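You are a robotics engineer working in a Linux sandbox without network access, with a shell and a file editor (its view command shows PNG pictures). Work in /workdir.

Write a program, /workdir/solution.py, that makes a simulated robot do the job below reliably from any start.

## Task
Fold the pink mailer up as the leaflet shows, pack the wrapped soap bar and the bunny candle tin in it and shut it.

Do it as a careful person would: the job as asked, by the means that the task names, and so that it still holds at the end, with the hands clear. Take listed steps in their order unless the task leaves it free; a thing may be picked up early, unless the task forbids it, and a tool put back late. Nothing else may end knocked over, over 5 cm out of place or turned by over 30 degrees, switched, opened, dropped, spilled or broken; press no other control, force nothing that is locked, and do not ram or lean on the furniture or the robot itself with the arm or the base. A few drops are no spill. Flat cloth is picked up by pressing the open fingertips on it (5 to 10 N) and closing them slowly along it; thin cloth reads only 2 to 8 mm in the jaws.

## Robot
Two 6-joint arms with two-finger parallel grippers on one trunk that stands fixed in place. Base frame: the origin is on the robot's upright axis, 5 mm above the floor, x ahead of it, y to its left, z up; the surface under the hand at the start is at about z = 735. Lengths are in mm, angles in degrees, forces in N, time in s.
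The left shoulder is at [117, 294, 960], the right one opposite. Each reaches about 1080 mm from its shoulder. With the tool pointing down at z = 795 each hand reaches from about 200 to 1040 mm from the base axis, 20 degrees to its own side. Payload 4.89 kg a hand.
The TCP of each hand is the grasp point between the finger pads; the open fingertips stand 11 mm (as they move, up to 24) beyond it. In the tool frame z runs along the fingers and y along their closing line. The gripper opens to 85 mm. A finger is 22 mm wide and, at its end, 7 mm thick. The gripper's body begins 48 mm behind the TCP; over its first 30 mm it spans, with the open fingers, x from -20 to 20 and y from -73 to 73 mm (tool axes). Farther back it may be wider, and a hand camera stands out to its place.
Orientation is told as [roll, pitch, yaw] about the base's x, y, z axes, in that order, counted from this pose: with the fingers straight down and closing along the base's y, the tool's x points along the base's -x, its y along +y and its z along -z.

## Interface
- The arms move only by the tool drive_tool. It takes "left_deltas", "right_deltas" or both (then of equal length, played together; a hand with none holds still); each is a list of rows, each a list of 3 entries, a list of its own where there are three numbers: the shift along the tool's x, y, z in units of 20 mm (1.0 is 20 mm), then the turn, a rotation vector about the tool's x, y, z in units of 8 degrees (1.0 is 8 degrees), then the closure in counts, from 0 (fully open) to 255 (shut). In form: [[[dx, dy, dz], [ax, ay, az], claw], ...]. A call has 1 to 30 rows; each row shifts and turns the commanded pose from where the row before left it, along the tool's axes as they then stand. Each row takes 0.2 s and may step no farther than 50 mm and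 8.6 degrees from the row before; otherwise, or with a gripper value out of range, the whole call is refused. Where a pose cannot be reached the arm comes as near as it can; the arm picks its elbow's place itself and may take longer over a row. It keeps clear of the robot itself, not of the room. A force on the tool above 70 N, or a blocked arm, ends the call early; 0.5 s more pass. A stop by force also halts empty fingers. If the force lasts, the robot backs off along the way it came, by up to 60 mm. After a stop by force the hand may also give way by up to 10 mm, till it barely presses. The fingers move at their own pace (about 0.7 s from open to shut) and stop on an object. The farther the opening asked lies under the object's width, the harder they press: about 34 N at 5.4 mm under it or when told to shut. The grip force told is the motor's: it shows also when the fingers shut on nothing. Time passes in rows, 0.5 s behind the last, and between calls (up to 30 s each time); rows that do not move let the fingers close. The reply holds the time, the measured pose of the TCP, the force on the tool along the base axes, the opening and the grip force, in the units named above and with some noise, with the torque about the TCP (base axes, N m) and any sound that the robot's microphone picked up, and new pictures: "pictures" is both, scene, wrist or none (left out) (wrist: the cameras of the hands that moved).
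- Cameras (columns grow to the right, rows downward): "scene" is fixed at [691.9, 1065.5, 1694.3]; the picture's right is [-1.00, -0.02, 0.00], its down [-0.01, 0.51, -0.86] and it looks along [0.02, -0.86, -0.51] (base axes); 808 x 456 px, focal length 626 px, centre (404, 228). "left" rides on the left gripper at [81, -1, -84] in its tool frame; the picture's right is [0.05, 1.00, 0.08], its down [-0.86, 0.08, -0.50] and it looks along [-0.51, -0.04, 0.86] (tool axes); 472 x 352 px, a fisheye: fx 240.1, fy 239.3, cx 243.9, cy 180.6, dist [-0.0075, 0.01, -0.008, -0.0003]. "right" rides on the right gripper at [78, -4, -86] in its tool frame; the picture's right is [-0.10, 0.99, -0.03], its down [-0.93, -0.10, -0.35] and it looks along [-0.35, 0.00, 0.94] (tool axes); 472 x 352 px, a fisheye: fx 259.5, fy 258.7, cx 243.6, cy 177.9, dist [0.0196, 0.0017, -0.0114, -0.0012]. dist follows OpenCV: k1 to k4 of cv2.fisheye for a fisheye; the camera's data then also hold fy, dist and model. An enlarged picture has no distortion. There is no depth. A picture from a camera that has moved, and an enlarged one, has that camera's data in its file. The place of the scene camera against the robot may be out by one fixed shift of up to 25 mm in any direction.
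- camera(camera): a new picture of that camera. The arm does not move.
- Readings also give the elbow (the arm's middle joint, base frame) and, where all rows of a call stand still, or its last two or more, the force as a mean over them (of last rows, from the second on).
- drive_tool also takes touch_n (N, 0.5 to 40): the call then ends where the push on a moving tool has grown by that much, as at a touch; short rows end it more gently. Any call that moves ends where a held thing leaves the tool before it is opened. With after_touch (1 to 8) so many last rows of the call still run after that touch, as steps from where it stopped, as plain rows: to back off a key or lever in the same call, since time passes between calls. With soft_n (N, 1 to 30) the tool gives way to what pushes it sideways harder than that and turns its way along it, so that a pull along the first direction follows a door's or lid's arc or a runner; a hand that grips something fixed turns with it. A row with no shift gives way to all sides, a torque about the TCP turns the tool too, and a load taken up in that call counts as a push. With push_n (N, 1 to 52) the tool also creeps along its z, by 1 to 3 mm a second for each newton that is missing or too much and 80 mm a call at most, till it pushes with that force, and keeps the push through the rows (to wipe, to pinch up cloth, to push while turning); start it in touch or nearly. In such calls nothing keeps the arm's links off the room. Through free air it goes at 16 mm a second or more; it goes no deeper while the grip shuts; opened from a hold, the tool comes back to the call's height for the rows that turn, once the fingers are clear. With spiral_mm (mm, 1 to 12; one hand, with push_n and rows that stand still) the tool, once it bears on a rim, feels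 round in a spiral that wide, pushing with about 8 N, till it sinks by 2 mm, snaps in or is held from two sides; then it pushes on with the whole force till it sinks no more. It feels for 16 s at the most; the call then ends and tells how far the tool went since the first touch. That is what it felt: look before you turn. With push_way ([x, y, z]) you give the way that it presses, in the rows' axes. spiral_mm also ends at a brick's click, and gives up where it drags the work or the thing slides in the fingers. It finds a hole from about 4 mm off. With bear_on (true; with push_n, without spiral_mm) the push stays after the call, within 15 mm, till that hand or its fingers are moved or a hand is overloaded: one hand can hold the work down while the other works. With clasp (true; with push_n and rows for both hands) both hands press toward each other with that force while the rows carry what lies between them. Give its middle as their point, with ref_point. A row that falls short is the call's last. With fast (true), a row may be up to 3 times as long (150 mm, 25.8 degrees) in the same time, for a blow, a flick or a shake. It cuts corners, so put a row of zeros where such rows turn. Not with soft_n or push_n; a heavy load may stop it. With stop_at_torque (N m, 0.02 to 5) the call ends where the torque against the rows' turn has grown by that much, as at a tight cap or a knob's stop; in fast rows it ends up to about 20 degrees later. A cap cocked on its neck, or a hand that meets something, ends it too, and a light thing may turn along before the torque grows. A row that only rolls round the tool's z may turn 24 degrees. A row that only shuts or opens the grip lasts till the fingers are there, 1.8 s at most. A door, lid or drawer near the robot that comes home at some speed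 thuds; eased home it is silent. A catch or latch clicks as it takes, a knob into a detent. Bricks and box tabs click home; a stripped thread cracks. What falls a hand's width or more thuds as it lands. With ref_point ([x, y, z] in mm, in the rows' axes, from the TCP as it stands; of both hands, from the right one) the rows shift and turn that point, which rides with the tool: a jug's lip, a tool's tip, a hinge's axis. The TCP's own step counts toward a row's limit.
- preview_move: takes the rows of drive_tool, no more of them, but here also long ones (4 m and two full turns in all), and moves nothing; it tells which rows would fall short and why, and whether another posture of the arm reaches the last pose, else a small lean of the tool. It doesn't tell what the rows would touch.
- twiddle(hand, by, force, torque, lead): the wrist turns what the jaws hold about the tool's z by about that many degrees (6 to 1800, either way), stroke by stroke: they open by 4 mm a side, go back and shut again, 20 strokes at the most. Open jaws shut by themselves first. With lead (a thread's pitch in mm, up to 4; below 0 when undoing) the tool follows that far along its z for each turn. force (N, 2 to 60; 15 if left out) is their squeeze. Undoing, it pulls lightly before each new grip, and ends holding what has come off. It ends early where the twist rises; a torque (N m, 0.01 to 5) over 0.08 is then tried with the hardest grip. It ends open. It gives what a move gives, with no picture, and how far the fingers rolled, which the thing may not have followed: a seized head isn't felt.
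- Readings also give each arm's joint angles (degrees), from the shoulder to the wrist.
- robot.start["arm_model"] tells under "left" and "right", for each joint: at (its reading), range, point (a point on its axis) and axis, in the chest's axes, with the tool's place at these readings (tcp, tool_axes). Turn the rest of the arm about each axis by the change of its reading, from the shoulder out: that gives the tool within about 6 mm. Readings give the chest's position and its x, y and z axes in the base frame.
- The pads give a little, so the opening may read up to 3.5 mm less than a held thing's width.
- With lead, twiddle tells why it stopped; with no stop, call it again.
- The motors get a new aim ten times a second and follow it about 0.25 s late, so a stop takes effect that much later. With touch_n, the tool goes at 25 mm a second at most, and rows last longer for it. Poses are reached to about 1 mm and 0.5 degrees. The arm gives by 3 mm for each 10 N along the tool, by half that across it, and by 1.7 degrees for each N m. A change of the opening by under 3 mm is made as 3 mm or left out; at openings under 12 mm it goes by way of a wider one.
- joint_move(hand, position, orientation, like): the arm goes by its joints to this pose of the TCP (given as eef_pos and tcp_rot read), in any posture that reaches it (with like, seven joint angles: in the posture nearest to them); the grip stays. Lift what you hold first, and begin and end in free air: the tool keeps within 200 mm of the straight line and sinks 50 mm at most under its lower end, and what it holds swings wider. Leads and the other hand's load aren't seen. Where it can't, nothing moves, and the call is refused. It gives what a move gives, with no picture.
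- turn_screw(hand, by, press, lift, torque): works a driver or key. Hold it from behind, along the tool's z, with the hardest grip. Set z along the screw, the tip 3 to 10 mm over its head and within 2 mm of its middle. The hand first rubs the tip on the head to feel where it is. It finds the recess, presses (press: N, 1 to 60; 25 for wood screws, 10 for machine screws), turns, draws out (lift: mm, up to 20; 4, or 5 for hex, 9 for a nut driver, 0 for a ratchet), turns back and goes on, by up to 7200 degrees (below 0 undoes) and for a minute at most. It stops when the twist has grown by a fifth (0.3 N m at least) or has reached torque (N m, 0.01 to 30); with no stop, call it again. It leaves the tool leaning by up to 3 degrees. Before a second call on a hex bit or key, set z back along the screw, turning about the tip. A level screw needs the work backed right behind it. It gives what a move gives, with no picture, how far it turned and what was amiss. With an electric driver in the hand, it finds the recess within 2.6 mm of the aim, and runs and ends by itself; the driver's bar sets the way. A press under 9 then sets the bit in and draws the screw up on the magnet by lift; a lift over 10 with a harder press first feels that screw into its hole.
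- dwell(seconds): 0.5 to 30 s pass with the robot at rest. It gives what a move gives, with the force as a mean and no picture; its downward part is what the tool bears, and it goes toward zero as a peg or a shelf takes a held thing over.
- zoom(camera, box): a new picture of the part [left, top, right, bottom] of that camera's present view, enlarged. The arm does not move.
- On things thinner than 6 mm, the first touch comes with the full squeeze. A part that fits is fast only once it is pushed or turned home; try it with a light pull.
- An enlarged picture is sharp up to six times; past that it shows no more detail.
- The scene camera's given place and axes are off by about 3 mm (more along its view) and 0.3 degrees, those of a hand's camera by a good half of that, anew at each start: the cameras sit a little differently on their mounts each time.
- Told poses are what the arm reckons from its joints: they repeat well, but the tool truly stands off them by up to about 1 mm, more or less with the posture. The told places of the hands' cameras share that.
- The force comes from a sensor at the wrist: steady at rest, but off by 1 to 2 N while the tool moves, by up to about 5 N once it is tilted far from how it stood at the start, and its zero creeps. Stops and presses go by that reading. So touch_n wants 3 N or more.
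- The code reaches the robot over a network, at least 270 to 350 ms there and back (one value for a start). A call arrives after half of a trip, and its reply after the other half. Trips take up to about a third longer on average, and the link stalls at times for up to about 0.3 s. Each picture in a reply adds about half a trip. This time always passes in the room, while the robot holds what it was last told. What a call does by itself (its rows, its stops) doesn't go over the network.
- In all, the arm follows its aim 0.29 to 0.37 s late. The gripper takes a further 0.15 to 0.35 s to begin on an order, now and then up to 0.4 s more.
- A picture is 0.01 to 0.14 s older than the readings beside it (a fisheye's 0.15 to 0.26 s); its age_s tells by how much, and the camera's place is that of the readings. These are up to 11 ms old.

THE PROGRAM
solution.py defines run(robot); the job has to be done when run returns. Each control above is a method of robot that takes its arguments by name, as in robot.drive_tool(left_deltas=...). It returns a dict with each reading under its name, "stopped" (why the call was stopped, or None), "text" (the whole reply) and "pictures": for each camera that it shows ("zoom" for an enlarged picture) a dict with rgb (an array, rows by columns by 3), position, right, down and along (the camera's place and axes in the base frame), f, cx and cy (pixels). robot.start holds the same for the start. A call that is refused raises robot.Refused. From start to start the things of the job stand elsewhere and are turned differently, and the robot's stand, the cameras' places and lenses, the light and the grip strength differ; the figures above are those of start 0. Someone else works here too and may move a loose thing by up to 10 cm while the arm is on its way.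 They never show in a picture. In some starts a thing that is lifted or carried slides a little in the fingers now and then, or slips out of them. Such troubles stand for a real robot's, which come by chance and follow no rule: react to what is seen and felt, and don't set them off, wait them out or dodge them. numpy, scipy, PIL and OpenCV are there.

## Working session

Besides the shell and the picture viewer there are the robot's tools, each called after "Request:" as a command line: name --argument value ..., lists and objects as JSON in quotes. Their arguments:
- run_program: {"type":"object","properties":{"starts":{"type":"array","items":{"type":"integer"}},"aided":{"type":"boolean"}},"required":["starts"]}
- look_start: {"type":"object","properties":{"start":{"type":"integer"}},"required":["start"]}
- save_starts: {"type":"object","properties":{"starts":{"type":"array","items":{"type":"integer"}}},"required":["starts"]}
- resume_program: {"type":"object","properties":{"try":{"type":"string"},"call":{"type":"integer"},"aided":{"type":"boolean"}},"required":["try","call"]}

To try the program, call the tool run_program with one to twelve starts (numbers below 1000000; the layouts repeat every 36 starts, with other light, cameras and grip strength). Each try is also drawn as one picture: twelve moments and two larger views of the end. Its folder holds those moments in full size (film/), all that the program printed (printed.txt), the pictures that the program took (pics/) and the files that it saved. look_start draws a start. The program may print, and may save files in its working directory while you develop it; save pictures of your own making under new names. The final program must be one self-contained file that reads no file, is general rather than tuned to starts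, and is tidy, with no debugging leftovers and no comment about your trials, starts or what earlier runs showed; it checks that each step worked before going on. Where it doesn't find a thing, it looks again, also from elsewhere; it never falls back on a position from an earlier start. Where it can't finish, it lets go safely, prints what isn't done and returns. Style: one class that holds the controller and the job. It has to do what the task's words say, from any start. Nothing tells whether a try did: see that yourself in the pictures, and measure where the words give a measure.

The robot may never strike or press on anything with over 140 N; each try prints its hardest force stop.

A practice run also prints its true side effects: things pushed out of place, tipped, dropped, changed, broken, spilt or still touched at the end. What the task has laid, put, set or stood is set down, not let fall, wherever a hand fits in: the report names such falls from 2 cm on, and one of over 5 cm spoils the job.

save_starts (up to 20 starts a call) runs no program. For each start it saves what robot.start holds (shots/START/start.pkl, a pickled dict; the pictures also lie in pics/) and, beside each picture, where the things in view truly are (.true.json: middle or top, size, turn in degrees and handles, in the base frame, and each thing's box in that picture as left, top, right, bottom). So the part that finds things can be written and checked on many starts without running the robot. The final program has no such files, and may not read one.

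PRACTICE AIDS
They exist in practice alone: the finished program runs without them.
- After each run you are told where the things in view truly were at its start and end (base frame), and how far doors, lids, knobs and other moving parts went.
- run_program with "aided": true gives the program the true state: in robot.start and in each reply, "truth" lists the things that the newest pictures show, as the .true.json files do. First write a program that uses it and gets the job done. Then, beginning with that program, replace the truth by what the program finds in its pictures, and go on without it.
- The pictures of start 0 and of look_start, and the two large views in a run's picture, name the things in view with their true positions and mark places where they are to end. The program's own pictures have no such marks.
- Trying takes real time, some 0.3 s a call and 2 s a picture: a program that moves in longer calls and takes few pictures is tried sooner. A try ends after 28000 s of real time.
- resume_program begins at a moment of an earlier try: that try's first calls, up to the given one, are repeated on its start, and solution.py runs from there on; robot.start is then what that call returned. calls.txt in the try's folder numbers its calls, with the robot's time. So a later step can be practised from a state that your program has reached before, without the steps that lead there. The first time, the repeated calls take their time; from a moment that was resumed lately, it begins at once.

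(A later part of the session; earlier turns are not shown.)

```bash
cd /workdir && cat src/e_see.py; cat dev.py
```

```text
    # ------------------------------------------------------------ seeing

    def photo(self, g):
        picture = self.robot.camera(camera=NAME[g])["pictures"][NAME[g]]
        return make_view(picture, g, self.measured(g), posture(-g, *stacked([self.measured(-g)]))[2][0])

    def seen(self, view, layer, points):
        return sample(view[layer], project(view, points, self.mount[view["hand"]]))

    def mailer_mask(self, view, folds):
        return silhouette(self.frame, folds, lambda q: project(view, q, self.mount[view["hand"]]), view["pale"].shape)

    def without_mailer(self, view):
        blank = np.where(cv2.dilate(self.mailer_mask(view, self.folds), np.ones((9, 9))), np.float32("nan"), 0)
        return dict(view, pale=view["pale"] + blank, colour=view["colour"] + blank[..., None])

    def fit(self, views, reach=(12, 5, 2.5), level=False, calibrate=False):
        """Fits the mailer's frame and its springy folds to the outline in the views.

        With level the table's height is fitted too, with calibrate the cameras' mounts.
        Returns the share of the outline in sight that agrees with the model.
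        """
        free = list(self.springy)
        start = np.r_[self.frame, self.mount[1], self.mount[-1], [self.folds.get(name, 0) for name in free]]
        spread = np.r_[30, 30, 20 * level, 10, np.tile([2, 2, 2, 0.2, 0.2, 0.2], 2) * calibrate, [12] * len(free)]
        loose = spread > 0

        def adopt(x):
            state = start.copy()
            state[loose] += x[1:] * spread[loose]
            self.frame, self.mount = state[:4], {1: state[4:10], -1: state[10:16]}
            self.folds.update(zip(free, state[16:]))

        def misses(x):
            adopt(x)
            points = folded(self.frame, self.folds, EDGE_PANEL, EDGE_POINT)
            return np.concatenate([
                ((partners - project(view, points[index], self.mount[view["hand"]])) * normal).sum(1)
                - 0.5 * x[0] * norm(normal) for view, (index, partners, normal, _) in zip(views, matches)])

        def cost(x):
            miss = misses(x)
            return np.r_[0.8 * miss / np.sqrt(1 + np.abs(miss) * 4 / limit), x]

        best = np.zeros(1 + loose.sum())
        for limit in reach:
            matches = [match_edges(view, self.mount[view["hand"]], self.frame, self.folds, limit) for view in views]
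            best = least_squares(cost, best, max_nfev=10).x
            adopt(best)
        return (np.abs(misses(best)) < 0.8 * reach[-1]).sum() / max(40, sum(match[3] for match in matches))

    def search(self, views, layer, middle, half, yaws):
        """Sets the frame to where the mailer's shape covers this layer of the views best."""
        step = 5
        grid = plane_grid((*middle[:2], self.frame[2]), np.add(half, 320), step)
        card = mean_of_known([np.clip(self.seen(view, layer, grid), 0, 1) for view in views], 0.5) - 0.5
        eye = views[-1]["position"] - vec(*middle[:2], self.frame[2])

        def shadow(points):
            return (eye + (points - eye) * eye[2] / np.maximum(eye[2] - points[:, 2:], 30))[:, :2] / step + 64

        found = []
        for yaw in yaws:
            shape = silhouette(vec(0, 0, 0, yaw), self.folds, shadow, (129, 129))
            pattern = 2.0 * shape - cv2.dilate(shape, np.ones((13, 13)))
            _, score, _, at = cv2.minMaxLoc(cv2.matchTemplate(card, pattern.astype(np.float32), cv2.TM_CCORR))
            found.append((score, *grid[at[1] + 64, at[0] + 64], yaw))
        self.frame = vec(*max(found)[1:])

    def scan(self, views, name):
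        """Sets a fold to the angle that suits the views best: by the silhouette, and a flap's upper cut edge."""
        last = self.folds.get(name, 0)
        cards = [np.nan_to_num(np.clip(view["card"], 0, 1) - 0.5) for view in views]
        own = EDGE_PANEL == list(PANELS).index(name)
        flap = name[0] in ("front ear", "back ear", "wing")

        def agreement(angle):
            folds = {**self.folds, name: angle}
            score = sum((self.mailer_mask(view, folds) * card).sum() for view, card in zip(views, cards))
            if flap:
                edge = folded(self.frame, folds, EDGE_PANEL[own], EDGE_POINT[own] * (1, 1, 0.5))
                upper = edge[None, edge[:, 2] > edge[:, 2].mean()]
                score += 12 * sum(np.nansum(self.seen(view, "cut", upper)) for view in views)
            return score - abs(angle - last) / 4

        self.folds[name] = max([last, *range(-30 * flap, 135, 3)], key=agreement)

    def look(self, hands, *moved):
        return self.locate([self.photo(g) for g in hands], *moved)

    def inspect(self, *moved):
        """Looks at the mailer from both sides."""
        self.gather(LOOKOUT)
        return self.look(HANDS, *moved)

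    def overview(self):
        """Pictures of the table from four places, which differ from attempt to attempt."""
        views = []
        for x, lean in ((450, 14), (560, -16)):
            self.travel({g: (vec(x, -220 * g, 1170) + self.attempt * vec(20, 10 * g, -20), aim(180, lean), 85)
                         for g in HANDS})
            views += [self.photo(g) for g in HANDS]
        return views

    def locate(self, views, *moved):
        """Finds the mailer again and measures the folds named in moved; returns how far it has shifted."""
        before, folds = self.frame, dict(self.folds)
        for lost in (False, True):
            if lost:
                for half, swing in ((200, 60), (40, 30)):
                    self.search(views[-1:], "card", self.frame, half, self.frame[3] + np.arange(-swing, swing + 1, 5))
            self.fit(views, reach=(20, 8))
            for name in dict.fromkeys([*sorted(self.springy), *moved]):
                self.scan(views, name)
            if self.fit(views) > 0.6:
                return norm(self.frame[:2] - before[:2]) + 2 * abs(wrap(self.frame[3] - before[3]))
            self.frame, self.folds = before, dict(folds)
        raise RuntimeError("the mailer is not where it was")

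    def find_table(self, views):
        """Finds the table's front right corner as a frame: x runs to the back and y to the left."""
        middle = self.blank_middle()
        grid = plane_grid(middle, 1100, 4)
        mix = np.float32([[0.33, 2, 0], [0.33, -2, 1.5], [0.33, 0, -1.5]])
        layers = [cv2.GaussianBlur(self.seen(view, "colour", grid) @ mix, (9, 9), 2) for view in views]
        slopes = [mean_of_known([np.gradient(layer, axis=axis) for layer in layers], 0) for axis in (1, 0)]

        def strongest_line(azimuth, distances, extent):
            normal, along = vec(cos(azimuth), sin(azimuth)), vec(-sin(azimuth), cos(azimuth))
            cells = (1100 - distances[:, None, None] * normal + np.arange(*extent, 8)[:, None] * along) / 4
            across = sum(k * np.nan_to_num(sample(slope, cells)) for k, slope in zip(normal, slopes))
            strength = norm(np.median(across, 1))
            return strength.max(), distances[strength.argmax()] * normal

        corners = []
        for yaw in np.arange(-42, 42, 0.5):
            front = strongest_line(yaw, np.arange(80, 560, 2), (-300, 600))
            right = strongest_line(yaw + 90, np.arange(200, 800, 2), (-400, 150))
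            corners.append((front[0] * right[0], *(middle[:2] - front[1] - right[1]), middle[2], yaw))
        self.table = vec(*max(corners)[1:])

    def find_items(self, views, middle, half, step):
        """Notes the places of the soap and the tin in this part of the table; returns those it saw."""
        grid = plane_grid((*middle[:2], self.frame[2] + 19), half, step)
        window = 2 * round(120 / step) + 1
        white = mean_of_known([standing_out(self.seen(self.without_mailer(view), "colour", grid), window)
                               for view in views], 0)
        blobs = [blob for blob in white_blobs(white, grid) if self.on_table(blob[0]).min() > 10]
        guesses = [min((norm(vec(b[2] / length - 1, b[3] / width - 1, b[4] - fill))
                        + norm(b[0] - middle[:2]) / 4000 + 0.02 / b[5], name, *b[0], self.frame[2], b[1])
                       for name, (length, width, _, fill) in ITEMS.items()) for b in blobs]
        found = {name: vec(*place) for unlike, name, *place in sorted(guesses, reverse=True)
                 if unlike < 0.5 and name not in self.packed}
        self.items.update(found)
        return found

    def contents(self, g):
        """Looks into the mailer; returns the places (X, Y) of the white cells on its floor, 2 mm square."""
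        self.travel({g: placed(self.frame, OVERHEAD, g), -g: placed(self.frame, shifted(HOME, z=110), -g)})
        view = self.photo(g)
        self.locate([view])
        grid = plane_grid((0, 0, 22), (82, 46), 2)
        red = self.seen(view, "red", located(self.frame, grid))
        white = red < min(np.nanpercentile(red, 80) - 0.16, 0.17)
        white = ndimage.binary_opening(ndimage.binary_fill_holes(white), np.ones((5, 5)))
        return grid[white][:, :2]

    def map_things(self, views):
        """Maps how high other things may stand: pale ones are carved, and the far table counts as cluttered."""
        views = [self.without_mailer(view) for view in views]
        grid = plane_grid((*MAP_MIDDLE, self.frame[2]), MAP_HALF, MAP_STEP)
        standing = (self.on_table(grid) > 70).all(-1)
        self.heights = 130.0 * standing * (norm(grid - self.blank_middle()) > 590)
        for place in self.items.values():
            standing &= norm(grid - place[:3]) > 60
        for height in range(0, 360, 30):
            pale = np.fmin.reduce([self.seen(view, "pale", grid + UP * height) for view in views]) > 0.5
            pale = ndimage.binary_fill_holes(ndimage.binary_closing(pale, iterations=2))
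            standing &= ndimage.binary_opening(pale, np.ones((2, 2)))
            self.heights = np.maximum(self.heights, (height + 30) * standing)
        solid = np.arange(0, 700, MAP_STEP)[:, None, None] < self.heights
        solid[0, 0, 0] = True
        self.distances = (ndimage.distance_transform_edt(~solid) - 0.5) * MAP_STEP

    def on_table(self, points):
        """How far points are from the table's front edge and from its right edge."""
        return (points[..., :2] - self.table[:2]) @ turn(z=self.table[3])[:2, :2]

    def blank_middle(self):
        return located(self.frame, BLANK_MIDDLE)


# ---- dev wrapper
import pickle,traceback,os,time,zlib
np.set_printoptions(precision=1,suppress=True,linewidth=220)
def log(*a):
    with open('log.txt','a') as f: print(*a,file=f)
def short(n): return n[0]+n[-1] if isinstance(n,str) else 'lr'[n[1]>0]+''.join(w[0] for w in n[0].split())
class Spy:
    def __init__(s,r): s.r=r; s.n=0; s.start=r.start; s.Refused=r.Refused; s.truth={}; s.take(r.start); s.t=0; s.said={}
    def take(s,x):
        s.fresh={t['name']:t for t in x.get('truth') or []}; s.truth.update(s.fresh); s.t=x.get('time',getattr(s,'t',0)); return x
    def __getattr__(s,n):
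        def f(**k):
            s.n+=1; x=s.take(getattr(s.r,n)(**k))
            e=' | '.join(l for l in x['text'].split('\n') if l.startswith('heard'))
            if 'out of reach' in x['text']: log('     !!',[l for l in x['text'].split('\n') if 'out of reach' in l])
            if e or (x.get('stopped') and n!='camera'): log('     !',s.n,e,(x.get('stopped') or '')[:70])
            return x
        return f
class Dev(MailerJob):
    attempt=0
    def tr(s,all=False):
        o=[]; R=s.robot
        for n,t in sorted(R.fresh.items()):
            if 'now' in t and 'mailer' in n:
                if abs(t['now']-R.said.get(n,0))>1.5 or all and abs(t['now'])>1.5: o.append(''.join(w[0] for w in n.split()[2:])+'=%.0f'%t['now']); R.said[n]=t['now']
            elif n in('pink mailer','wrapped soap bar','bunny candle tin'):
                v=vec(*t['centre'],t['yaw'],t['tilt'])
                if np.abs(v-R.said.get(n,0)).max()>1.5 or all and n[0]=='p': o.append('%s@%s y%.1f t%d'%(n[0].upper(),s.local(v[:3]),wrap(t['yaw']-s.frame[3]),t['tilt'])); R.said[n]=v
        return ' '.join(o)
    def play(s,ways,rest=0,**k):
        n=max(map(len,ways.values())); W={g:(ways.get(g,[s.pose[g]])+ways.get(g,[s.pose[g]])[-1:]*n)[:n] for g in HANDS}; w=''
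        gap=arm_gap(*(posture(g,*stacked(W[g]))[2] for g in HANDS)).min()
        if gap<8: w+=' GAP%d'%gap
        if s.distances is not None:
            for g in ways:
                r=s.room(g,*stacked(W[g]))[0].min()
                if r<0: w+=' ROOM%d'%r
        try: return super().play(ways,rest,**k)
        finally:
            B=turn(z=s.frame[3]); fn=[f for f in traceback.extract_stack() if f.name not in('play','drive','move','travel')][-1]
            log(f'#{s.robot.n} {fn.name}:{fn.lineno}',*(f'{NAME[g][0]} e{((s.measured(g)[0]-s.pose[g][0])@B).round().astype(int)} F{(s.force(g)@B).round().astype(int)} o{s.measured(g)[2]:.0f}' for g in ways),s.tr(),w)
    def photo(s,g):
        v=super().photo(g); n=s.robot.n
        pickle.dump((dict({k:x for k,x in v.items() if k not in('colour','pale')}),s.measured(g),s.measured(-g),s.state(),s.robot.truth),open(f'view{n:03d}.pkl','wb')); return v
    def scan(s,views,n):
        super().scan(views,n); log('   scan',short(n),s.folds[n])
    def fit(s,views,*a,**k):
        q=super().fit(views,*a,**k); free=s.springy
        if k.get('reach')!=(20,8): log(f'   fit#{s.robot.n} n{len(views)} q{q:.2f}',' '.join('%s:%.0f'%(short(n),s.folds[n]) for n in sorted(free,key=short)),'|',s.tr(True),*(s.mount.values() if k.get('calibrate') else ()))
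        return q
    def state(s): return {k:v for k,v in s.__dict__.items() if k not in('robot','reading','distances')}
    def steps(s):
        for i,(text,f,a) in enumerate(super().steps()):
            if FIRST<=i<LAST:
                def step(i=i,f=f,text=text):
                    log(f'== {i} {text} #{s.attempt} call {s.robot.n} t{s.robot.t:.0f} cpu{time.process_time():.0f}',s.frame)
                    if not os.path.exists(f'state{i}.pkl'): pickle.dump((s.state(),s.robot.n),open(f'state{i}.pkl','wb'))
                    try: f()
                    except Exception as e:
                        log('FAIL',i,repr(e) if isinstance(e,RuntimeError) else traceback.format_exc())
                        pickle.dump((s.state(),s.robot.n),open(f'fail{s.robot.n}.pkl','wb'))
                        if s.attempt>=RETRY: raise Quit
                        raise
                yield text,step,a
    def plan_transfer(s,*a):
        r=super().plan_transfer(*a); log('   plan',a[0],s.items[a[0]],'room%d g%d'%r[:2],unaim(r[3][1][1]),s.local(r[3][-1][0])); return r
    def plan_spot(s):
        q=super().plan_spot(); log('   spot %d'%q,s.spot,s.on_table(s.spot),s.lid_hand); return q
    def contents(s,g):
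        c=super().contents(g); log('   contents',4*len(c),*((c.min(0),c.max(0)) if len(c) else ())); return c
class Quit(Exception): pass
def run(robot):
    j=Dev(Spy(robot))
    if FIRST:
        d,j.robot.n=pickle.loads(zlib.decompress(STATE)); j.__dict__.update(d)
        solid=np.arange(0,700,MAP_STEP)[:,None,None]<j.heights; solid[0,0,0]=True; j.distances=(ndimage.distance_transform_edt(~solid)-.5)*MAP_STEP
    try: j.work()
    except Quit: pass
    finally: log('END t%.0f'%j.robot.t,j.tr(True))
```

```bash
cd /workdir && cat src/f_steps.py
```

```text
    # ------------------------------------------------------------ folding

    def survey(self):
        """Finds the mailer, the table's edges, the items and whatever else stands there."""
        views = [self.photo(g) for g in HANDS] + self.overview()
        self.search(views, "pale", (700, -50), (330, 700), range(0, 360, 5))
        if self.fit(views, reach=(25, 12, 5), level=not self.folds) < 0.6:
            raise RuntimeError("the mailer was not found")
        self.find_table(views)
        self.find_items(views, self.frame, 700, 4)
        if len(self.items) < len(ITEMS):
            raise RuntimeError("the soap and the tin were not both found")
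        self.map_things(views)

    def expect(self, name, least, most):
        if not least <= self.folds[name] <= most:
            raise RuntimeError(f"the fold {name} stands at {self.folds[name]:.0f} degrees")

    def steady(self, g, pose, force=45):
        """Holds the mailer down for hand g, which then checks that it has stayed in place."""
        before = self.frame
        self.hold(-g, placed(before, pose, -g), force)
        shift = self.look([g])
        if shift > 12:
            raise RuntimeError("the mailer has shifted")
        if shift < 4:
            self.frame = (self.frame + before) / 2

    def lift_flap(self, g, name, hinge, out, length, R, first=36, second=60):
        """Pries a flap up by its cut edge if it lies flat, then gets under it and raises it farther."""
        hinge, out = vec(*hinge, 0), vec(*out, 0)
        edge = -np.sign(R[:, 0] @ out)

        def at(radius, angle, height):
            return tip_at(hinge + radius * (out * cos(angle) + UP * sin(angle)) + UP * height, R, edge)

        self.move(g, *(at(length + 8, 0, z) for z in (35, 6, 1, -3.5)))
        floor = self.fingertip(g, edge)[2]
        if name == "front":
            self.frame, floor = self.frame + vec(0, 0, floor, 0), 0
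        rest = min(self.folds.get(name, 0), second - 10)
        if rest < 12:
            self.move(g, at(length - 5, 0, floor - 3), step=4)
            length = (self.fingertip(g, edge) - hinge) @ out
            self.move(g, *(at(length - np.interp(a, (0, 8, first), (5, 8.5, 9)), a, floor - max(0, 2 - a / 4))
                           for a in (1.5, 3, 5, 7, 9, 12, 15, *np.linspace(19, first, 5))))
            rest = 0.6 * (first - 12)
            self.move(g, at(length - 7, first - 8, floor), at(length - 3, rest + 6, floor),
                      at(length + 4, rest + 2, floor))
        below = floor + 1 - min(length * sin(rest), 20)
        self.move(g, at(length + 3, 0, floor + 1),
                  *(at(length - np.interp(a, (20, 45), (5, 1)), a, below) for a in np.linspace(rest + 1, second, 9)))

    def fold_front_wall(self):
        if self.attempt:
            self.survey()
        _, g, x, camera, holding = self.plan_front_wall()
        R, edge = aim(camera), np.sign(camera)
        lookout = opened(tip_at((g * x, -100, 190), R), 85)
        self.travel({g: placed(self.frame, lookout, g), -g: shifted(holding, z=120)})
        self.hold(-g, holding)
        self.frame[2] += (self.measured(-g)[0] - holding[0])[2]
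        if self.look([g], "front") > 25:
            raise RuntimeError("the mailer has shifted")

        def behind(angle):
            return tip_at(wall_face(g * x, -1, angle, 55), R, edge)

        self.lift_flap(g, "front", (g * x, -HALF_DEPTH), (0, -1), WALL, R)
        self.move(g, *map(behind, range(78, 159, 10)))
        self.robot.dwell(seconds=9)
        self.move(g, *map(behind, range(140, 69, -14)), tip_at((g * x, -75, 95), R, edge), lookout)
        self.folds.update({"front": 89, ("front ear", 1): -24, ("front ear", -1): -24})
        self.springy = {"front"}
        self.look([g], *self.folds)
        self.expect("front", 75, 105)
        self.rise(-g, 200)

    def carry(self):
        """Takes the blank by its front wall to where both hands can work on it, first clearing the items away."""
        if self.attempt:
            self.survey()
        self.plan_spot()
        _, g, way, swept = self.plan_carry()
        before = self.frame
        floor = np.r_[swept, located(self.spot, FLOOR_NEEDED)]
        for name in self.items_on(floor):
            self.put_aside(name, self.free_places(name, floor))
        over = opened(shifted(way[0], z=150), 85)
        self.travel({g: over, -g: self.parking(-g, [over, *way])})
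        if self.look([g]) > 12:
            raise RuntimeError("the mailer has shifted")
        self.frame = before
        self.drive(g, opened(shifted(way[0], z=60), 60), opened(way[0], 60), step=25)
        width = self.grip(g, 0)
        if not 1.5 < width < 6:
            raise RuntimeError("the front wall is not in the jaws")
        self.load[g] = width
        self.drive(g, *way[1:], step=12)
        self.release(g, 48)
        self.rise(g, 150)
        self.frame = vec(*self.spot[:2], self.frame[2], self.spot[3])
        if self.inspect() > 25:
            raise RuntimeError("the mailer has not arrived")

    def calibrate(self):
        """Looks at the blank from several sides, to learn how the cameras sit on the hands."""
        views = []
        for g in HANDS:
            self.move(-g, shifted(HOME, z=80))
            for pose in CALIBRATION:
                self.move(g, pose, rest=1)
                views.append(self.photo(g))
        self.gather(LOOKOUT)
        if self.fit(views, calibrate=True) < 0.6:
            raise RuntimeError("the views of the mailer do not agree")

    def curl_tuck(self):
        """Bends the tuck flap up, so that a finger can get under the lid."""
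        g = self.lid_hand
        self.steady(g, HOLD_BASE, 49)
        self.move(g, tip_at((100, 200, 110), aim(-45)), tip_at((0, 285, 60), aim(-90)))
        self.lift_flap(g, "tuck", (0, 214), (0, 1), 56.8, aim(-90), second=76)
        self.move(g, *(tip_at(point, aim(-90), 1) for point in ((0, 245, 36), (0, 275, 30), (0, 275, 70))), LOOKOUT)
        self.folds["tuck"] = 36
        self.look([g], "tuck")
        self.expect("tuck", 27, 70)

    def fold_back_wall(self):
        g = self.lid_hand
        self.move(g, *(tip_at((x, 252, z), LEDGE, 1) for x, z in ((94, 70), (92, 18.5), (70, 18.5), (62, 19))))
        self.move(g, *(under_lid(a, 62) for a in (8, 12, 16, 21, 27)),
                  *map(under_lid, range(34, 105, 7)), rest=10)
        self.move(g, *map(under_lid, range(94, 43, -10)))
        self.move(-g, shifted(HOLD_BASE, z=6), backed(HOLD_BASE, 90), shifted(HOLD_SIDE, z=90))
        self.hold(-g, placed(self.frame, HOLD_SIDE, -g))
        self.move(g, *map(under_lid, range(54, 105, 10)))
        self.move(g, *map(back_push, (98, 105, 112)), step=15)
        self.move(g, *map(back_push, (120, 128)), step=15)
        self.move(g, *map(back_push, (136, 146, 154, 162)), step=15)
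        self.robot.dwell(seconds=9)
        self.move(g, *map(back_push, (140, 128, 112, 98, 80)),
                  tip_at((60, 125, 190), aim(180, 20)), tip_at((200, 130, 170), aim(-90)), shifted(HOME, z=60), LOOKOUT)
        self.rise(-g, 120)
        self.folds.update({"back": 89, ("back ear", 1): -21, ("back ear", -1): -21})
        self.springy.add("back")
        self.inspect(("back ear", 1), ("back ear", -1))
        self.expect("back", 78, 100)

    def fold_ears(self, g):
        ears = [("back ear", g), ("front ear", g)]
        self.steady(g, HOLD_SIDE)
        for side in (1, -1):
            beside = beside_ear(side)
            if side > 0:
                self.move(g, tip_at((195, 30, 190), aim(15, 20)), tip_at((185, 70, 90), aim(30, 30, 10)))
            else:
                self.move(g, tip_at((165, -20, 85), beside[1]))
            self.move(g, shifted(beside, 8, -10 * side, 35), beside, shifted(beside, -16))
            self.move(g, *(ear_push(side, a) for a in (*range(-30, 151, 15), 160)), rest=8)
            self.move(g, *(ear_push(side, a) for a in (140, 120, 100)), shifted(ear_push(side, 100), 30, 0, 20))
        self.move(g, tip_at((160, -10, 130), aim(-90, 15)))
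        self.rise(-g, 120)
        self.folds.update(dict.fromkeys(ears, 88))
        self.inspect(*ears)
        for ear in ears:
            self.expect(ear, 55, 125)

    def square_walls(self, g):
        """Pushes the front and back walls fully upright."""
        def front(a):
            return touching(wall_face(70, -1, a, 52), vec(0, sin(a), cos(a)), aim(-90, 20, -5))

        def back(a):
            return touching(wall_face(60, 1, a, 148), vec(0, -1, 0), aim(-90, 20))

        self.move(g, shifted(front(60), 110, 0, 130), shifted(front(60), 80, 0, 60), front(60))
        self.move(g, front(95), front(70), step=6)
        self.move(g, shifted(front(70), 90, 0, 30), (vec(190, -20, 200), aim(-90, 20), 0),
                  shifted(back(70), 110, 0, 30), back(70))
        self.move(g, back(89.5), back(75), step=10)
        self.move(g, shifted(back(70), 120, 0, 20))

    def roll_side(self, g):
        """Raises a side wall, rolls its inner half over the ears and presses its tab home."""
        if ("outer", -g) in self.folds:
            self.move(-g, opened(IN_FRONT, 26), backed(astride(68, 26), 90), astride(68, 26), step=25)
            self.move(-g, astride(60, 5), rest=3)
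            if not 6 < self.measured(-g)[2] < 13:
                raise RuntimeError("the finished side wall is not in the jaws")
            self.look([g])
        else:
            self.move(-g, *WAY_INSIDE)
            self.steady(g, HOLD_INSIDE)
            self.square_walls(g)
        self.move(g, tip_at((240, -21, 140), aim(0)))
        self.lift_flap(g, ("inner", g), (161, -21), (1, 0), WALL, aim(0), 42, 66)
        self.move(g, *(side_push(a, 68 - a / 5, 49) for a in range(20, 91, 10)), step=10, rest=8)
        self.move(g, side_push(65, 38, 49), side_push(38, 22, 49), side_push(38, 22, 21))
        self.move(g, *(side_push(a, 5 + a / 2, 21) for a in range(50, 91, 10)), step=10)
        self.move(g, *(straddle(140, 21, 19, 14, camera) for camera in range(-15, -91, -15)))
        self.move(g, *(straddle(*row) for row in ((155, 23, 20, 15), (170, 26, 20, 16), (185, 29, 18, 18),
                                                  (200, 31, 15, 20), (215, 34, 12, 23), (230, 38, 9, 26),
                                                  (245, 44, 5, 29), (256, 49, 2, 32))), step=4, rest=1)
        self.move(g, astride(73, 14), step=3, rest=2)
        clicks = self.clicks
        for height, opening in ((72, 9), (52, 9), (46, 4), (72, 4), (72, 9), (46, 9)):
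            self.move(g, astride(height, opening), step=3, rest=4)
            if self.clicks > clicks:
                break
        else:
            raise RuntimeError("the side wall's tab did not click home")
        self.move(g, astride(48, 9), step=3, rest=2)
        self.folds.update({("outer", g): 90, ("rim", g): 92, ("inner", g): 88,
                           ("front ear", g): 90, ("back ear", g): 90, "front": 90, "back": 90})
        self.springy = {"lid"}
        for hand in (g, -g):
            if ("outer", hand) in self.folds:
                self.move(hand, astride(68, 9), astride(68, 26), rest=3)
                self.move(hand, backed(astride(68, 26), 90), opened(IN_FRONT, 26))
            else:
                self.move(hand, *WAY_INSIDE[::-1])
        self.inspect(("outer", g))
        self.expect(("outer", g), 80, 100)

    # ------------------------------------------------------------ packing and shutting

    def approach(self, name, leans, goals):
        """Takes a hand close to an item and finds its exact place; returns that hand."""
        for _ in range(3):
            before = self.items[name]
            _, g, grip, way = self.plan_transfer(name, leans, goals)
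            lookout = self.plan_lookout(g, before, way[0])
            high = shifted(lookout, z=self.frame[2] + 290 - lookout[0][2])
            self.travel({g: high, -g: self.parking(-g, [lookout, *way, placed(self.frame, grip)])})
            self.drive(g, lookout, rest=1)
            seen = name in self.find_items([self.photo(g)], before, 200, 1.5)
            if seen and norm(self.items[name][:2] - before[:2]) < 25:
                return g
            self.drive(g, high)
            if not seen:
                self.find_items(self.overview(), self.frame, 700, 4)
        raise RuntimeError(f"the {name} was not found")

    def take(self, name, leans, goals):
        """Picks an item up and brings it over one of these frames; returns the hand and its grip."""
        _, g, grip, way = self.plan_transfer(name, leans, goals, [self.approach(name, leans, goals)])
        self.drive(g, shifted(way[1], z=80), way[2])
        if self.drive(g, way[1], step=5, touch_n=10):
            raise RuntimeError(f"the fingers did not get round the {name}")
        squeeze = ITEMS[name][1] - 15
        width = self.grip(g, squeeze)
        if abs(width - ITEMS[name][1]) > 9:
            self.grip(g, 85)
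            raise RuntimeError(f"the {name} is not in the jaws")
        self.load[g] = width
        self.convey(g, name, *way[2:])
        return g, opened(grip, squeeze)

    def convey(self, g, name, *way):
        """Carries an item through base-frame poses and keeps note of where it has got to."""
        try:
            self.drive(g, *(opened(pose, self.pose[g][2]) for pose in way), step=25, rest=1)
        finally:
            p, R, _ = self.measured(g)
            self.items[name] = vec(*(p + 20 * R[:, 2])[:2], self.frame[2], unaim(R)[0])

    def put_aside(self, name, goals):
        g, _ = self.take(name, FREE_LEANS, goals)
        self.lower(g, 40)
        self.release(g, 24)
        self.rise(g, 270)

    def put_in(self, name):
        """Sets an item down in the mailer, by way of the table beside it if it is awkward to take."""
        gates = [vec(*located(self.frame, (215 * side, -10, 0)), self.frame[3]) for side in HANDS]
        room = self.plan_transfer(name, PACKING_LEANS, gates)[0]
        if room < 8 and self.plan_transfer(name, FREE_LEANS, gates)[0] > room + 5:
            self.put_aside(name, gates)
        g, grip = self.take(name, PACKING_LEANS, gates)
        side = np.sign(self.local(self.pose[g][0])[0])
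        x = 24 * self.free_side if self.packed else -20 * g
        way = [placed(self.frame, shifted(grip, *stop)) for stop in
               ((215 * side, -10, 36), (150 * side, -35, 90), (x, -40, 90), (x, 2, 78))]
        self.convey(g, name, *way)
        if self.lower(g, 79) < 60:
            self.convey(g, name, *way[::-1])
            raise RuntimeError(f"the {name} did not go down to the mailer's floor")
        self.release(g)
        self.drive(g, *(opened(pose, self.pose[g][2]) for pose in (shifted(way[3], z=-12), way[2])))
        self.move(g, IN_FRONT)
        return g

    def is_inside(self, name, g):
        x = self.contents(g)[:, 0]
        cells = (x * self.free_side > -10).sum() if self.packed else len(x)
        return 4 * cells > 0.35 * ITEMS[name][0] * ITEMS[name][1]

    def pack(self, name):
        if not (self.attempt and self.is_inside(name, self.lid_hand) or self.is_inside(name, self.put_in(name))):
            raise RuntimeError(f"the {name} is not in the mailer")
        self.packed.append(name)
        del self.items[name]

    def stow_soap(self):
        """Slides the soap to the nearer end of the mailer, which leaves room for the jaws with the tin."""
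        cells = self.contents(self.lid_hand)
        if not len(cells):
            raise RuntimeError("the soap is not in sight")
        g = self.free_side = 1 if cells[:, 0].mean() < 0 else -1
        near = np.percentile(cells[:, 0] * g, 98)
        R = aim(-90, 0, -26)
        self.gather(shifted(IN_FRONT, 20, 0, 70))
        self.hold(-g, placed(self.frame, HOLD_RIM, -g), 35)
        self.move(g, *(tip_at((near + 22, y, z), R) for y, z in ((-65, 170), (-35, 90), (2, 12))), step=15)
        self.move(g, tip_at((-10, 2, 12), R), step=5)
        self.move(g, tip_at((5, 2, 14), R), tip_at((5, -40, 100), R), IN_FRONT)
        self.rise(-g, 200)
        if (self.contents(g)[:, 0] * g > -14).sum() > 40:
            raise RuntimeError("the soap has not moved over")

    def fold_wing(self, g):
        self.inspect()
        self.steady(g, HOLD_RIM, 35)
        first = wing_push(-20)
        self.move(g, (vec(220, -20, 190), first[1], 0), shifted(first, 70, 0, 30), first)
        self.move(g, *map(wing_push, (*range(0, 151, 15), 158)), rest=15)
        self.move(g, wing_push(140), wing_push(125), shifted(wing_push(110), y=-30), (vec(200, -40, 190), aim(-60), 0))
        self.rise(-g, 130)
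        self.folds["wing", g] = 93
        self.inspect(("wing", g))
        self.expect(("wing", g), 80, 125)

    def shut(self):
        """Folds the tuck flap down, steers it in behind the front wall and presses the lid home."""
        g = self.lid_hand
        self.steady(g, HOLD_RIM, 35)
        first = tuck_drag(-8, 25, 46)
        self.move(g, shifted(first, z=40), first)
        self.move(g, *(tuck_drag(*row) for row in ((6, 36, 46), (9, 50, 45), (12, 65, 44), (15, 80, 42), (18, 95, 39),
                                                   (22, 105, 37), (30, 112, 36))), step=4)
        for row in ((80, 50, 5), (86, 32, 10), (88, 18, 15), (88, 10, 15), (88, 5, 15), (100, 14, 5), (112, 15, 0),
                    (126, 7, 0)):
            self.move(g, lid_close(*row), step=3)
            if self.force(g)[2] > 25:
                raise RuntimeError("the tuck flap did not go in")
        self.move(g, lid_close(130, 0, 0), lid_close(130, -12, 0), step=3)
        self.robot.dwell(seconds=8)
        for hand in HANDS:
            self.rise(hand, 160)
        self.folds.update({"lid": 90, "tuck": 90})
        self.inspect("lid")
        self.expect("lid", 85, 100)

    # ------------------------------------------------------------ the job

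    def steps(self):
        """What is to be done, how, and the folds to measure before trying it again (None: it looks by itself)."""
        yield "find the things", self.survey, None
        yield "fold the front wall up", self.fold_front_wall, None
        yield "move the mailer to a free spot", self.carry, None
        yield "measure the mailer's place", self.calibrate, []
        yield "curl the tuck flap", self.curl_tuck, ["tuck"]
        yield "fold the back wall up", self.fold_back_wall, ["back", "lid", "tuck"]
        for g in HANDS:
            yield f"fold the {NAME[g]} ears in", partial(self.fold_ears, g), [("back ear", g), ("front ear", g)]
        for g in HANDS:
            yield f"roll the {NAME[g]} side wall in", partial(self.roll_side, g), [("outer", g), ("inner", g)]
        yield "pack the soap", partial(self.pack, "soap"), []
        yield "slide the soap to one end", self.stow_soap, []
        yield "pack the tin", partial(self.pack, "tin"), []
        for g in HANDS:
            yield f"fold the lid's {NAME[g]} wing", partial(self.fold_wing, g), [("wing", g)]
        yield "shut the lid", self.shut, ["lid", "tuck"]

    def try_step(self, text, step, folds):
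        for self.attempt in range(4):
            try:
                if self.attempt and folds is not None:
                    self.inspect(*folds)
                step()
                return True
            except RuntimeError as trouble:
                print(f"Could not {text}: {trouble}.")
            try:
                self.withdraw()
            except RuntimeError as trouble:
                print(f"Could not get clear: {trouble}.")
        return False

    def work(self):
        steps = list(self.steps())
        while steps and self.try_step(*steps[0]):
            steps.pop(0)
        print("Not done: " + ", ".join(step[0] for step in steps) + "." if steps else "The mailer is packed and shut.")


def run(robot):
    MailerJob(robot).work()
```

```bash
cd /workdir && ./S 042; ./L 2 8 | head -70
```

```text
## 042_start1  spot 13 [607.8 179.5 738.3 -73.8] [145. 530.] -1
FAIL 10 ('the soap is not in the jaws')
FAIL 10 ('the soap was not found')
END t652 P@[ 0.1 -1.8 1.7] y0.2 t0 bw=89 fw=91 lbe=89 lfe=90 liw=86 low=90 lwt=93 rwt=92 tf=35
## 042_start10  spot -1 [ 533.5 -234.1 746.7 -90. ] [145. 550.] 1
FAIL 1 ('the fold front stands at 114 degrees')
FAIL 10 ('the load has slipped out of the jaws')
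FAIL 15 ('the fold lid stands at 74 degrees')
END t973 P@[-1.2 0.4 1.4] y0.3 t0 lbe=90 lfe=89 liw=89 llw=94 low=90 lwt=90 l=91 rfe=89 riw=86 rlw=95 row=90 rwt=93
## 042_start2  spot 6 [470.8 -99.5 741. -92.5] [225. 530.] 1
FAIL 8 ('a move was stopped (stopped in row 2 (left hand): the force on the tool passed its limit at 114 N (the readings are from after the stop); the commanded pose is now the measured one)')
FAIL 8 ("the side wall's tab did not click home")
END t523 P@[-0.6 -0.4 2.7] y0.0 t0 bw=89 fw=91 lbe=90 lfe=87 riw=86 row=90 rwt=95
## 042_start3  spot 20 [541.2 29.8 736.6 -90. ] [205. 550.] 1
FAIL 6 ('a move was stopped (stopped in row 2 (left hand): the force on the tool passed its limit at 90 N (the readings are from after the stop); the commanded pose is now the measured one)')
FAIL 6 ('a move was stopped (stopped in row 2 (left hand): the force on the tool passed its limit at 78 N (the readings are from after the stop); the commanded pose is now the measured one)')
END t284 P@[-0.5 1.7 1.5] y-0.4 t0 bw=89 fw=81 lbe=-20 lfe=-22 tf=35
## 042_start7  spot 32 [ 562. -179. 728.8 -90. ] [165. 510.] 1
FAIL 8 ('a move was stopped (stopped in row 3 (left hand): the force on the tool passed its limit at 79 N (the readings are from after the stop); the commanded pose is now the measured one)')
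FAIL 8 ("the side wall's tab did not click home")
END t523 P@[-1.4 -0.3 0.4] y0.1 t0 bw=89 fw=91 lbe=88 lfe=89 rbe=90 rfe=90 riw=86 row=90 rwt=95
## 042_start8  spot 32 [493.4 -40.3 743.5 -85. ] [105. 530.] 1
FAIL 1 ('the fold front stands at 115 degrees')
FAIL 15 ('the fold lid stands at 76 degrees')
END t897 P@[-0.5 0.4 1.6] y0.1 t0 lbe=90 lfe=89 liw=86 llw=97 low=90 lwt=93 l=91 rfe=89 riw=89 rlw=96 row=90 rwt=90
## /workdir/runs/042_start2
== 8 roll the right side wall in #0 call 123 t332 cpu15 [473.1 -99.8 738.3 -92.2]
#126 hold:651 l e[0 -1 13] F[-6 -4 29] o0 
#127 hold:656 l e[2 1 20] F[-3 -4 43] o0 
 scan bk 84.44169197744839
 scan ft 84
 fit#128 n1 q0.90 bk:84 ft:86 | P@[-0.3 -1. 2.7] y0.5 t0 bw=84 fw=85 lbe=90 lfe=87 rbe=90 rfe=92
#130 square_walls:1194 r e[0 -1 0] F[0 0 1] o0 fw=92 
#132 square_walls:1197 r e[1 -1 0] F[0 -1 1] o0 bw=89 
#135 lift_flap:1053 r e[0 -1 4] F[-2 -2 13] o0 
#136 lift_flap:1059 r e[5 0 3] F[16 -2 8] o0 
#137 lift_flap:1061 r e[7 0 5] F[20 -4 15] o0 riw=41 
#138 lift_flap:1064 r e[0 0 0] F[0 0 0] o0 riw=17 
#139 lift_flap:1067 r e[1 0 0] F[3 -1 3] o0 riw=59 rwt=10 
#140 roll_side:1214 r e[1 0 0] F[1 -1 2] o0 riw=44 row=90 rwt=7 
#141 roll_side:1215 r e[0 0 -1] F[0 0 1] o0 riw=28 row=47 rwt=1 
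#142 roll_side:1216 r e[1 0 0] F[2 -1 1] o0 riw=43 row=90 rwt=9 
#143 roll_side:1217 r e[1 0 0] F[1 -2 2] o0 riw=41 
#144 roll_side:1218 r e[0 -1 5] F[0 -6 16] o20 riw=133 rwt=29 
 ! 145 stopped in row 5 (right hand): the held thing left the tool; the comma
#146 roll_side:1221 l e[2 1 20] F[-4 -5 46] o0 rfe=90 riw=125 rwt=47 
#148 roll_side:1224 r e[0 -1 1] F[2 -1 5] o11 rwt=53 
#149 roll_side:1224 r e[1 -1 13] F[5 -1 37] o10 riw=109 rwt=70 
#150 roll_side:1224 r e[1 -1 18] F[5 -2 51] o10 riw=104 rwt=77 
 ! 151 heard: click 
#151 roll_side:1224 r e[1 0 -4] F[2 -1 -9] o10 P@[0.9 1.5 4.7] y1.4 t1 riw=100 rwt=80 
 ! 152 stopped in row 2 (left hand): the force on the tool passed its limit a
#152 roll_side:1229 r e[0 0 0] F[1 0 0] o18 P@[0.9 0.5 2.7] y0.4 t0 rwt=78 
FAIL 8 RuntimeError('a move was stopped (stopped in row 2 (left hand): the force on the tool passed its limit at 114 N (the readings are from after the stop); the commanded pose is now the measured one)')
 scan bk 89.06916503560986
 scan ft 92.48482620386626
 scan ro 117
 scan ri 3
 fit#160 n2 q0.94 bk:89 ft:92 | P@[0.4 -0.3 2.7] y0.0 t0 lbe=90 lfe=87 riw=102 row=90 rwt=78 tf=36
== 8 roll the right side wall in #1 call 160 t435 cpu17 [474.3 -100.6 738.3 -92. ]
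#163 hold:651 l e[0 0 13] F[-7 -5 31] o0 
#164 hold:656 l e[2 2 20] F[-4 -1 45] o0 
 scan bk 89.32469961032263
 scan ft 90
 fit#165 n1 q0.85 bk:89 ft:90 | P@[-1.7 -0.5 2.7] y-0.0 t0 bw=89 fw=91 lbe=90 lfe=87 riw=102 row=90 rwt=78
#172 lift_flap:1053 r e[1 -1 4] F[-1 -3 12] o0 
#173 lift_flap:1059 r e[3 0 3] F[6 -1 10] o0 
#183 roll_side:1224 r e[0 0 1] F[-1 1 2] o10 riw=103 
#184 roll_side:1224 r e[0 -1 12] F[1 -2 32] o10 riw=89 rwt=91 
#185 roll_side:1224 r e[0 -1 17] F[1 0 48] o10 riw=86 rwt=95 
#186 roll_side:1224 r e[0 -2 -6] F[-3 -1 -15] o10 
#187 roll_side:1224 r e[0 -2 -8] F[0 0 1] o10 riw=88 rwt=92 
#188 roll_side:1224 r e[0 -1 16] F[0 -2 43] o10 riw=86 rwt=95 
FAIL 8 RuntimeError("the side wall's tab did not click home")
END t523 P@[-0.6 -0.4 2.7] y0.0 t0 bw=89 fw=91 lbe=90 lfe=87 riw=86 row=90 rwt=95
```

```bash
cd /workdir && ./L 3 6 | head -30; cat ed.py; ls runs/042_start3
```

```text
## /workdir/runs/042_start3
== 6 fold the right ears in #0 call 95 t252 cpu10 [539.3 30.1 738.5 -91.7]
#98 hold:651 l e[0 2 11] F[7 2 21] o77 
 ! 99 stopped in row 2 (left hand): the force on the tool passed its limit a
#99 hold:656 l e[0 0 0] F[-5 -3 20] o74 
FAIL 6 RuntimeError('a move was stopped (stopped in row 2 (left hand): the force on the tool passed its limit at 90 N (the readings are from after the stop); the commanded pose is now the measured one)')
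#100 withdraw:679 l e[1 -1 -7] F[0 0 0] o74 
#101 rise:627 l e[0 -2 -6] F[0 1 0] o74 
#102 gather:643 r e[0 1 0] F[-1 0 0] o85 l e[-1 -2 -6] F[0 0 0] o85 
 scan bk 90
 scan ft 82.4635383006234
 scan rbe -21
 scan rfe -21
 fit#104 n2 q0.94 bk:90 ft:82 | P@[0.6 0.7 1.5] y0.6 t0 lbe=-20 lfe=-22 rbe=-20 rfe=-22 tf=35
== 6 fold the right ears in #1 call 104 t271 cpu12 [539.3 30.6 738.5 -91.6]
#105 hold:648 l e[1 -1 -6] F[0 1 0] o74 
#106 hold:649 l e[0 0 -6] F[0 1 0] o74 
#107 hold:651 l e[1 1 11] F[9 -1 34] o80 
 ! 108 stopped in row 2 (left hand): the force on the tool passed its limit a
FAIL 6 RuntimeError('a move was stopped (stopped in row 2 (left hand): the force on the tool passed its limit at 78 N (the readings are from after the stop); the commanded pose is now the measured one)')
END t284 P@[-0.5 1.7 1.5] y-0.4 t0 bw=89 fw=81 lbe=-20 lfe=-22 tf=35
import glob
def sub(a,b,n=1):
    F=[f for f in glob.glob('/workdir/src/*.py')+['/workdir/dev.py'] if a in open(f).read()]
    assert len(F)==1 and open(F[0]).read().count(a)==n,(F,a); s=open(F[0]).read(); open(F[0],'w').write(s.replace(a,b))
def redef(name,b):
    """replace the def of that name (in src) by text b"""
    import re
    for f in glob.glob('/workdir/src/*.py'):
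        s=open(f).read(); m=re.search(r'^( *)def %s\(.*\n(?:\n*\1 .*\n)*'%name,s,re.M)
        if m: open(f,'w').write(s[:m.start()]+(b.strip('\n')+'\n'+s[m.end():] if b else s[m.end():].lstrip('\n'))); return
    assert 0,name
calls.txt
fail108.pkl
fail99.pkl
film
film.png
log.txt
pics
printed.txt
solution.py
state0.pkl
state1.pkl
state2.pkl
state3.pkl
state4.pkl
state5.pkl
state6.pkl
view001.pkl
view002.pkl
view004.pkl
view005.pkl
view007.pkl
view008.pkl
view015.pkl
view024.pkl
view029.pkl
view038.pkl
view045.pkl
view046.pkl
view049.pkl
view051.pkl
view053.pkl
view056.pkl
view058.pkl
view060.pkl
view066.pkl
view074.pkl
view094.pkl
view095.pkl
view103.pkl
view104.pkl
```

```bash
cd /workdir && sed -n '/^ *95\b/,/^ *109\b/p' runs/042_start3/calls.txt | cut -c1-400; cat runs/042_start3/printed.txt | tail; grep -n 'hold:65' runs/042_start3/log.txt | cut -c1-150; ./L 7 8 | sed -n '14,30p'
```

```text
95 253.2 s camera
96 257.4 s drive_tool
97 260.8 s drive_tool
98 263.3 s drive_tool
99 265.0 s drive_tool
100 267.1 s drive_tool
101 269.4 s drive_tool
102 271.1 s drive_tool
103 271.4 s camera
104 271.9 s camera
105 276.4 s drive_tool
106 279.7 s drive_tool
107 282.4 s drive_tool
108 284.0 s drive_tool
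Could not fold the right ears in: a move was stopped (stopped in row 2 (left hand): the force on the tool passed its limit at 90 N (the readings are from after the stop); the commanded pose is now the measured one).
9:#13 hold:651 r e[ 0  1 15] F[ 0 -7 32] o0  
10:#14 hold:656 r e[ 0  3 20] F[-1 -5 44] o0  
64:#64 hold:651 l e[ 0  0 14] F[-3 -9 36] o85  
65:#65 hold:656 l e[ 1  2 20] F[-1 -1 48] o85  
85:#81 hold:651 l e[-1  0 12] F[ 4 -4 35] o76  
86:#82 hold:656 l e[-2  2 17] F[-1 -4 47] o76  
104:#98 hold:651 l e[ 0  2 11] F[ 7  2 21] o77  
106:#99 hold:656 l e[0 0 0] F[-5 -3 20] o74  
119:#107 hold:651 l e[ 1  1 11] F[ 9 -1 34] o80  
121:#108 hold:656 l e[0 0 0] F[0 0 1] o77  
#140 lift_flap:1067 r e[1 0 0] F[3 0 1] o0 riw=47 row=7 rwt=13 
#141 roll_side:1214 r e[1 0 0] F[1 0 0] o0 riw=38 row=90 rwt=10 
#142 roll_side:1215 r e[0 0 0] F[0 0 0] o0 riw=22 row=46 rwt=1 
#143 roll_side:1216 r e[1 0 1] F[3 0 1] o0 riw=35 row=90 rwt=10 
#145 roll_side:1218 r e[-1 -1 1] F[0 -2 6] o20 riw=132 rwt=31 
 ! 146 stopped in row 5 (right hand): the held thing left the tool; the comma
#147 roll_side:1221 l e[2 1 22] F[-5 -6 44] o0 riw=124 rwt=50 
#149 roll_side:1224 r e[0 0 1] F[-1 0 1] o10 riw=122 rwt=56 
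#150 roll_side:1224 r e[1 -1 12] F[2 -3 28] o9 riw=110 rwt=70 
#151 roll_side:1224 r e[1 -1 17] F[2 -5 49] o9 
 ! 152 heard: click 
#152 roll_side:1224 r e[0 0 -4] F[-2 0 -9] o10 P@[0.5 0.8 3.4] y0.5 t2 low=2 riw=98 rwt=83 
 ! 153 stopped in row 3 (left hand): the force on the tool passed its limit a
#153 roll_side:1229 r e[0 0 0] F[0 -1 2] o10 P@[0.5 0.8 0.4] y0.5 t0 riw=99 rwt=81 
FAIL 8 RuntimeError('a move was stopped (stopped in row 3 (left hand): the force on the tool passed its limit at 79 N (the readings are from after the stop); the commanded pose is now the measured one)')
 scan bk 89.08950067889275
 scan ft 92.12739776725871
```

```bash
cd /workdir && grep -h 'hold:' runs/042_start*/log.txt | sed 's/  */ /g; s/\[ /[/g' | grep -v 'F\[-\?[0-9] -\?[0-9] -\?[0-5]\]' | grep 'o[678][0-9]' | cut -c1-70 | paste - - | head -50
```

```text
#55 hold:651 r e[0 0 14] F[4 -8 28] o85 	#56 hold:656 r e[-1 2 23] F[1 -3 43] o85 
#57 hold:656 r e[-2 3 26] F[1 -2 48] o85 	#73 hold:651 r e[0 1 12] F[-3 -3 24] o76 
#74 hold:656 r e[1 2 21] F[-3 -5 44] o78 	#89 hold:651 l e[0 0 12] F[5 -2 32] o76 
#90 hold:656 l e[-2 0 17] F[3 -3 47] o78 	#109 hold:651 r e[0 0 12] F[-2 -3 24] o76 
#110 hold:656 r e[1 1 21] F[-1 -5 43] o77 	#88 hold:651 l e[1 0 15] F[-5 -2 31] o85 
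#89 hold:656 l e[3 1 23] F[-4 -4 44] o85 	#90 hold:656 l e[4 2 25] F[-2 -2 48] o85 
#106 hold:651 l e[-1 1 13] F[-1 -2 30] o76 	#107 hold:656 l e[0 1 19] F[-2 -2 46] o76 
#122 hold:651 l e[0 1 13] F[0 -2 29] o76 	#123 hold:656 l e[0 2 20] F[-1 -2 45] o76 
#142 hold:651 r e[0 0 12] F[-8 -2 36] o76 	#143 hold:656 r e[3 1 17] F[-1 -2 48] o76 
#53 hold:651 l e[0 -1 15] F[-9 -6 38] o85 	#54 hold:656 l e[3 1 20] F[-2 -1 47] o85 
#70 hold:651 l e[0 0 13] F[2 -5 36] o78 	#71 hold:656 l e[0 2 16] F[1 -4 44] o80 
#86 hold:651 l e[0 1 13] F[2 -4 33] o78 	#87 hold:656 l e[-1 2 17] F[2 -3 46] o80 
#106 hold:651 r e[0 0 12] F[-6 -5 37] o78 	#107 hold:656 r e[2 1 16] F[0 -5 47] o79 
#64 hold:651 l e[0 0 14] F[-3 -9 36] o85 	#65 hold:656 l e[1 2 20] F[-1 -1 48] o85 
#81 hold:651 l e[-1 0 12] F[4 -4 35] o76 	#82 hold:656 l e[-2 2 17] F[-1 -4 47] o76 
#98 hold:651 l e[0 2 11] F[7 2 21] o77 	#99 hold:656 l e[0 0 0] F[-5 -3 20] o74 
#107 hold:651 l e[1 1 11] F[9 -1 34] o80 	#53 hold:651 l e[1 0 14] F[-5 -5 29] o85 
#54 hold:656 l e[3 2 23] F[-3 -3 44] o85 	#55 hold:656 l e[3 3 25] F[-3 -2 48] o85 
#71 hold:651 l e[0 1 12] F[-1 -4 31] o76 	#72 hold:656 l e[0 3 19] F[0 -4 44] o77 
#87 hold:651 l e[0 1 12] F[0 -4 27] o76 	#88 hold:656 l e[1 2 19] F[2 -5 46] o78 
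#107 hold:651 r e[0 0 12] F[-4 -4 33] o76 	#108 hold:656 r e[2 2 17] F[-3 -3 46] o77 
#85 hold:651 l e[0 0 15] F[-5 -5 35] o85 	#86 hold:656 l e[1 2 21] F[-2 -1 47] o85 
#102 hold:651 l e[-1 0 12] F[1 -2 37] o76 	#103 hold:656 l e[-1 1 15] F[-1 -3 46] o78 
#118 hold:651 l e[0 1 13] F[1 -1 34] o76 	#119 hold:656 l e[0 2 17] F[4 -1 46] o78 
#138 hold:651 r e[1 0 13] F[-2 -2 35] o76 	#139 hold:656 r e[2 1 17] F[-1 -3 48] o77 
```

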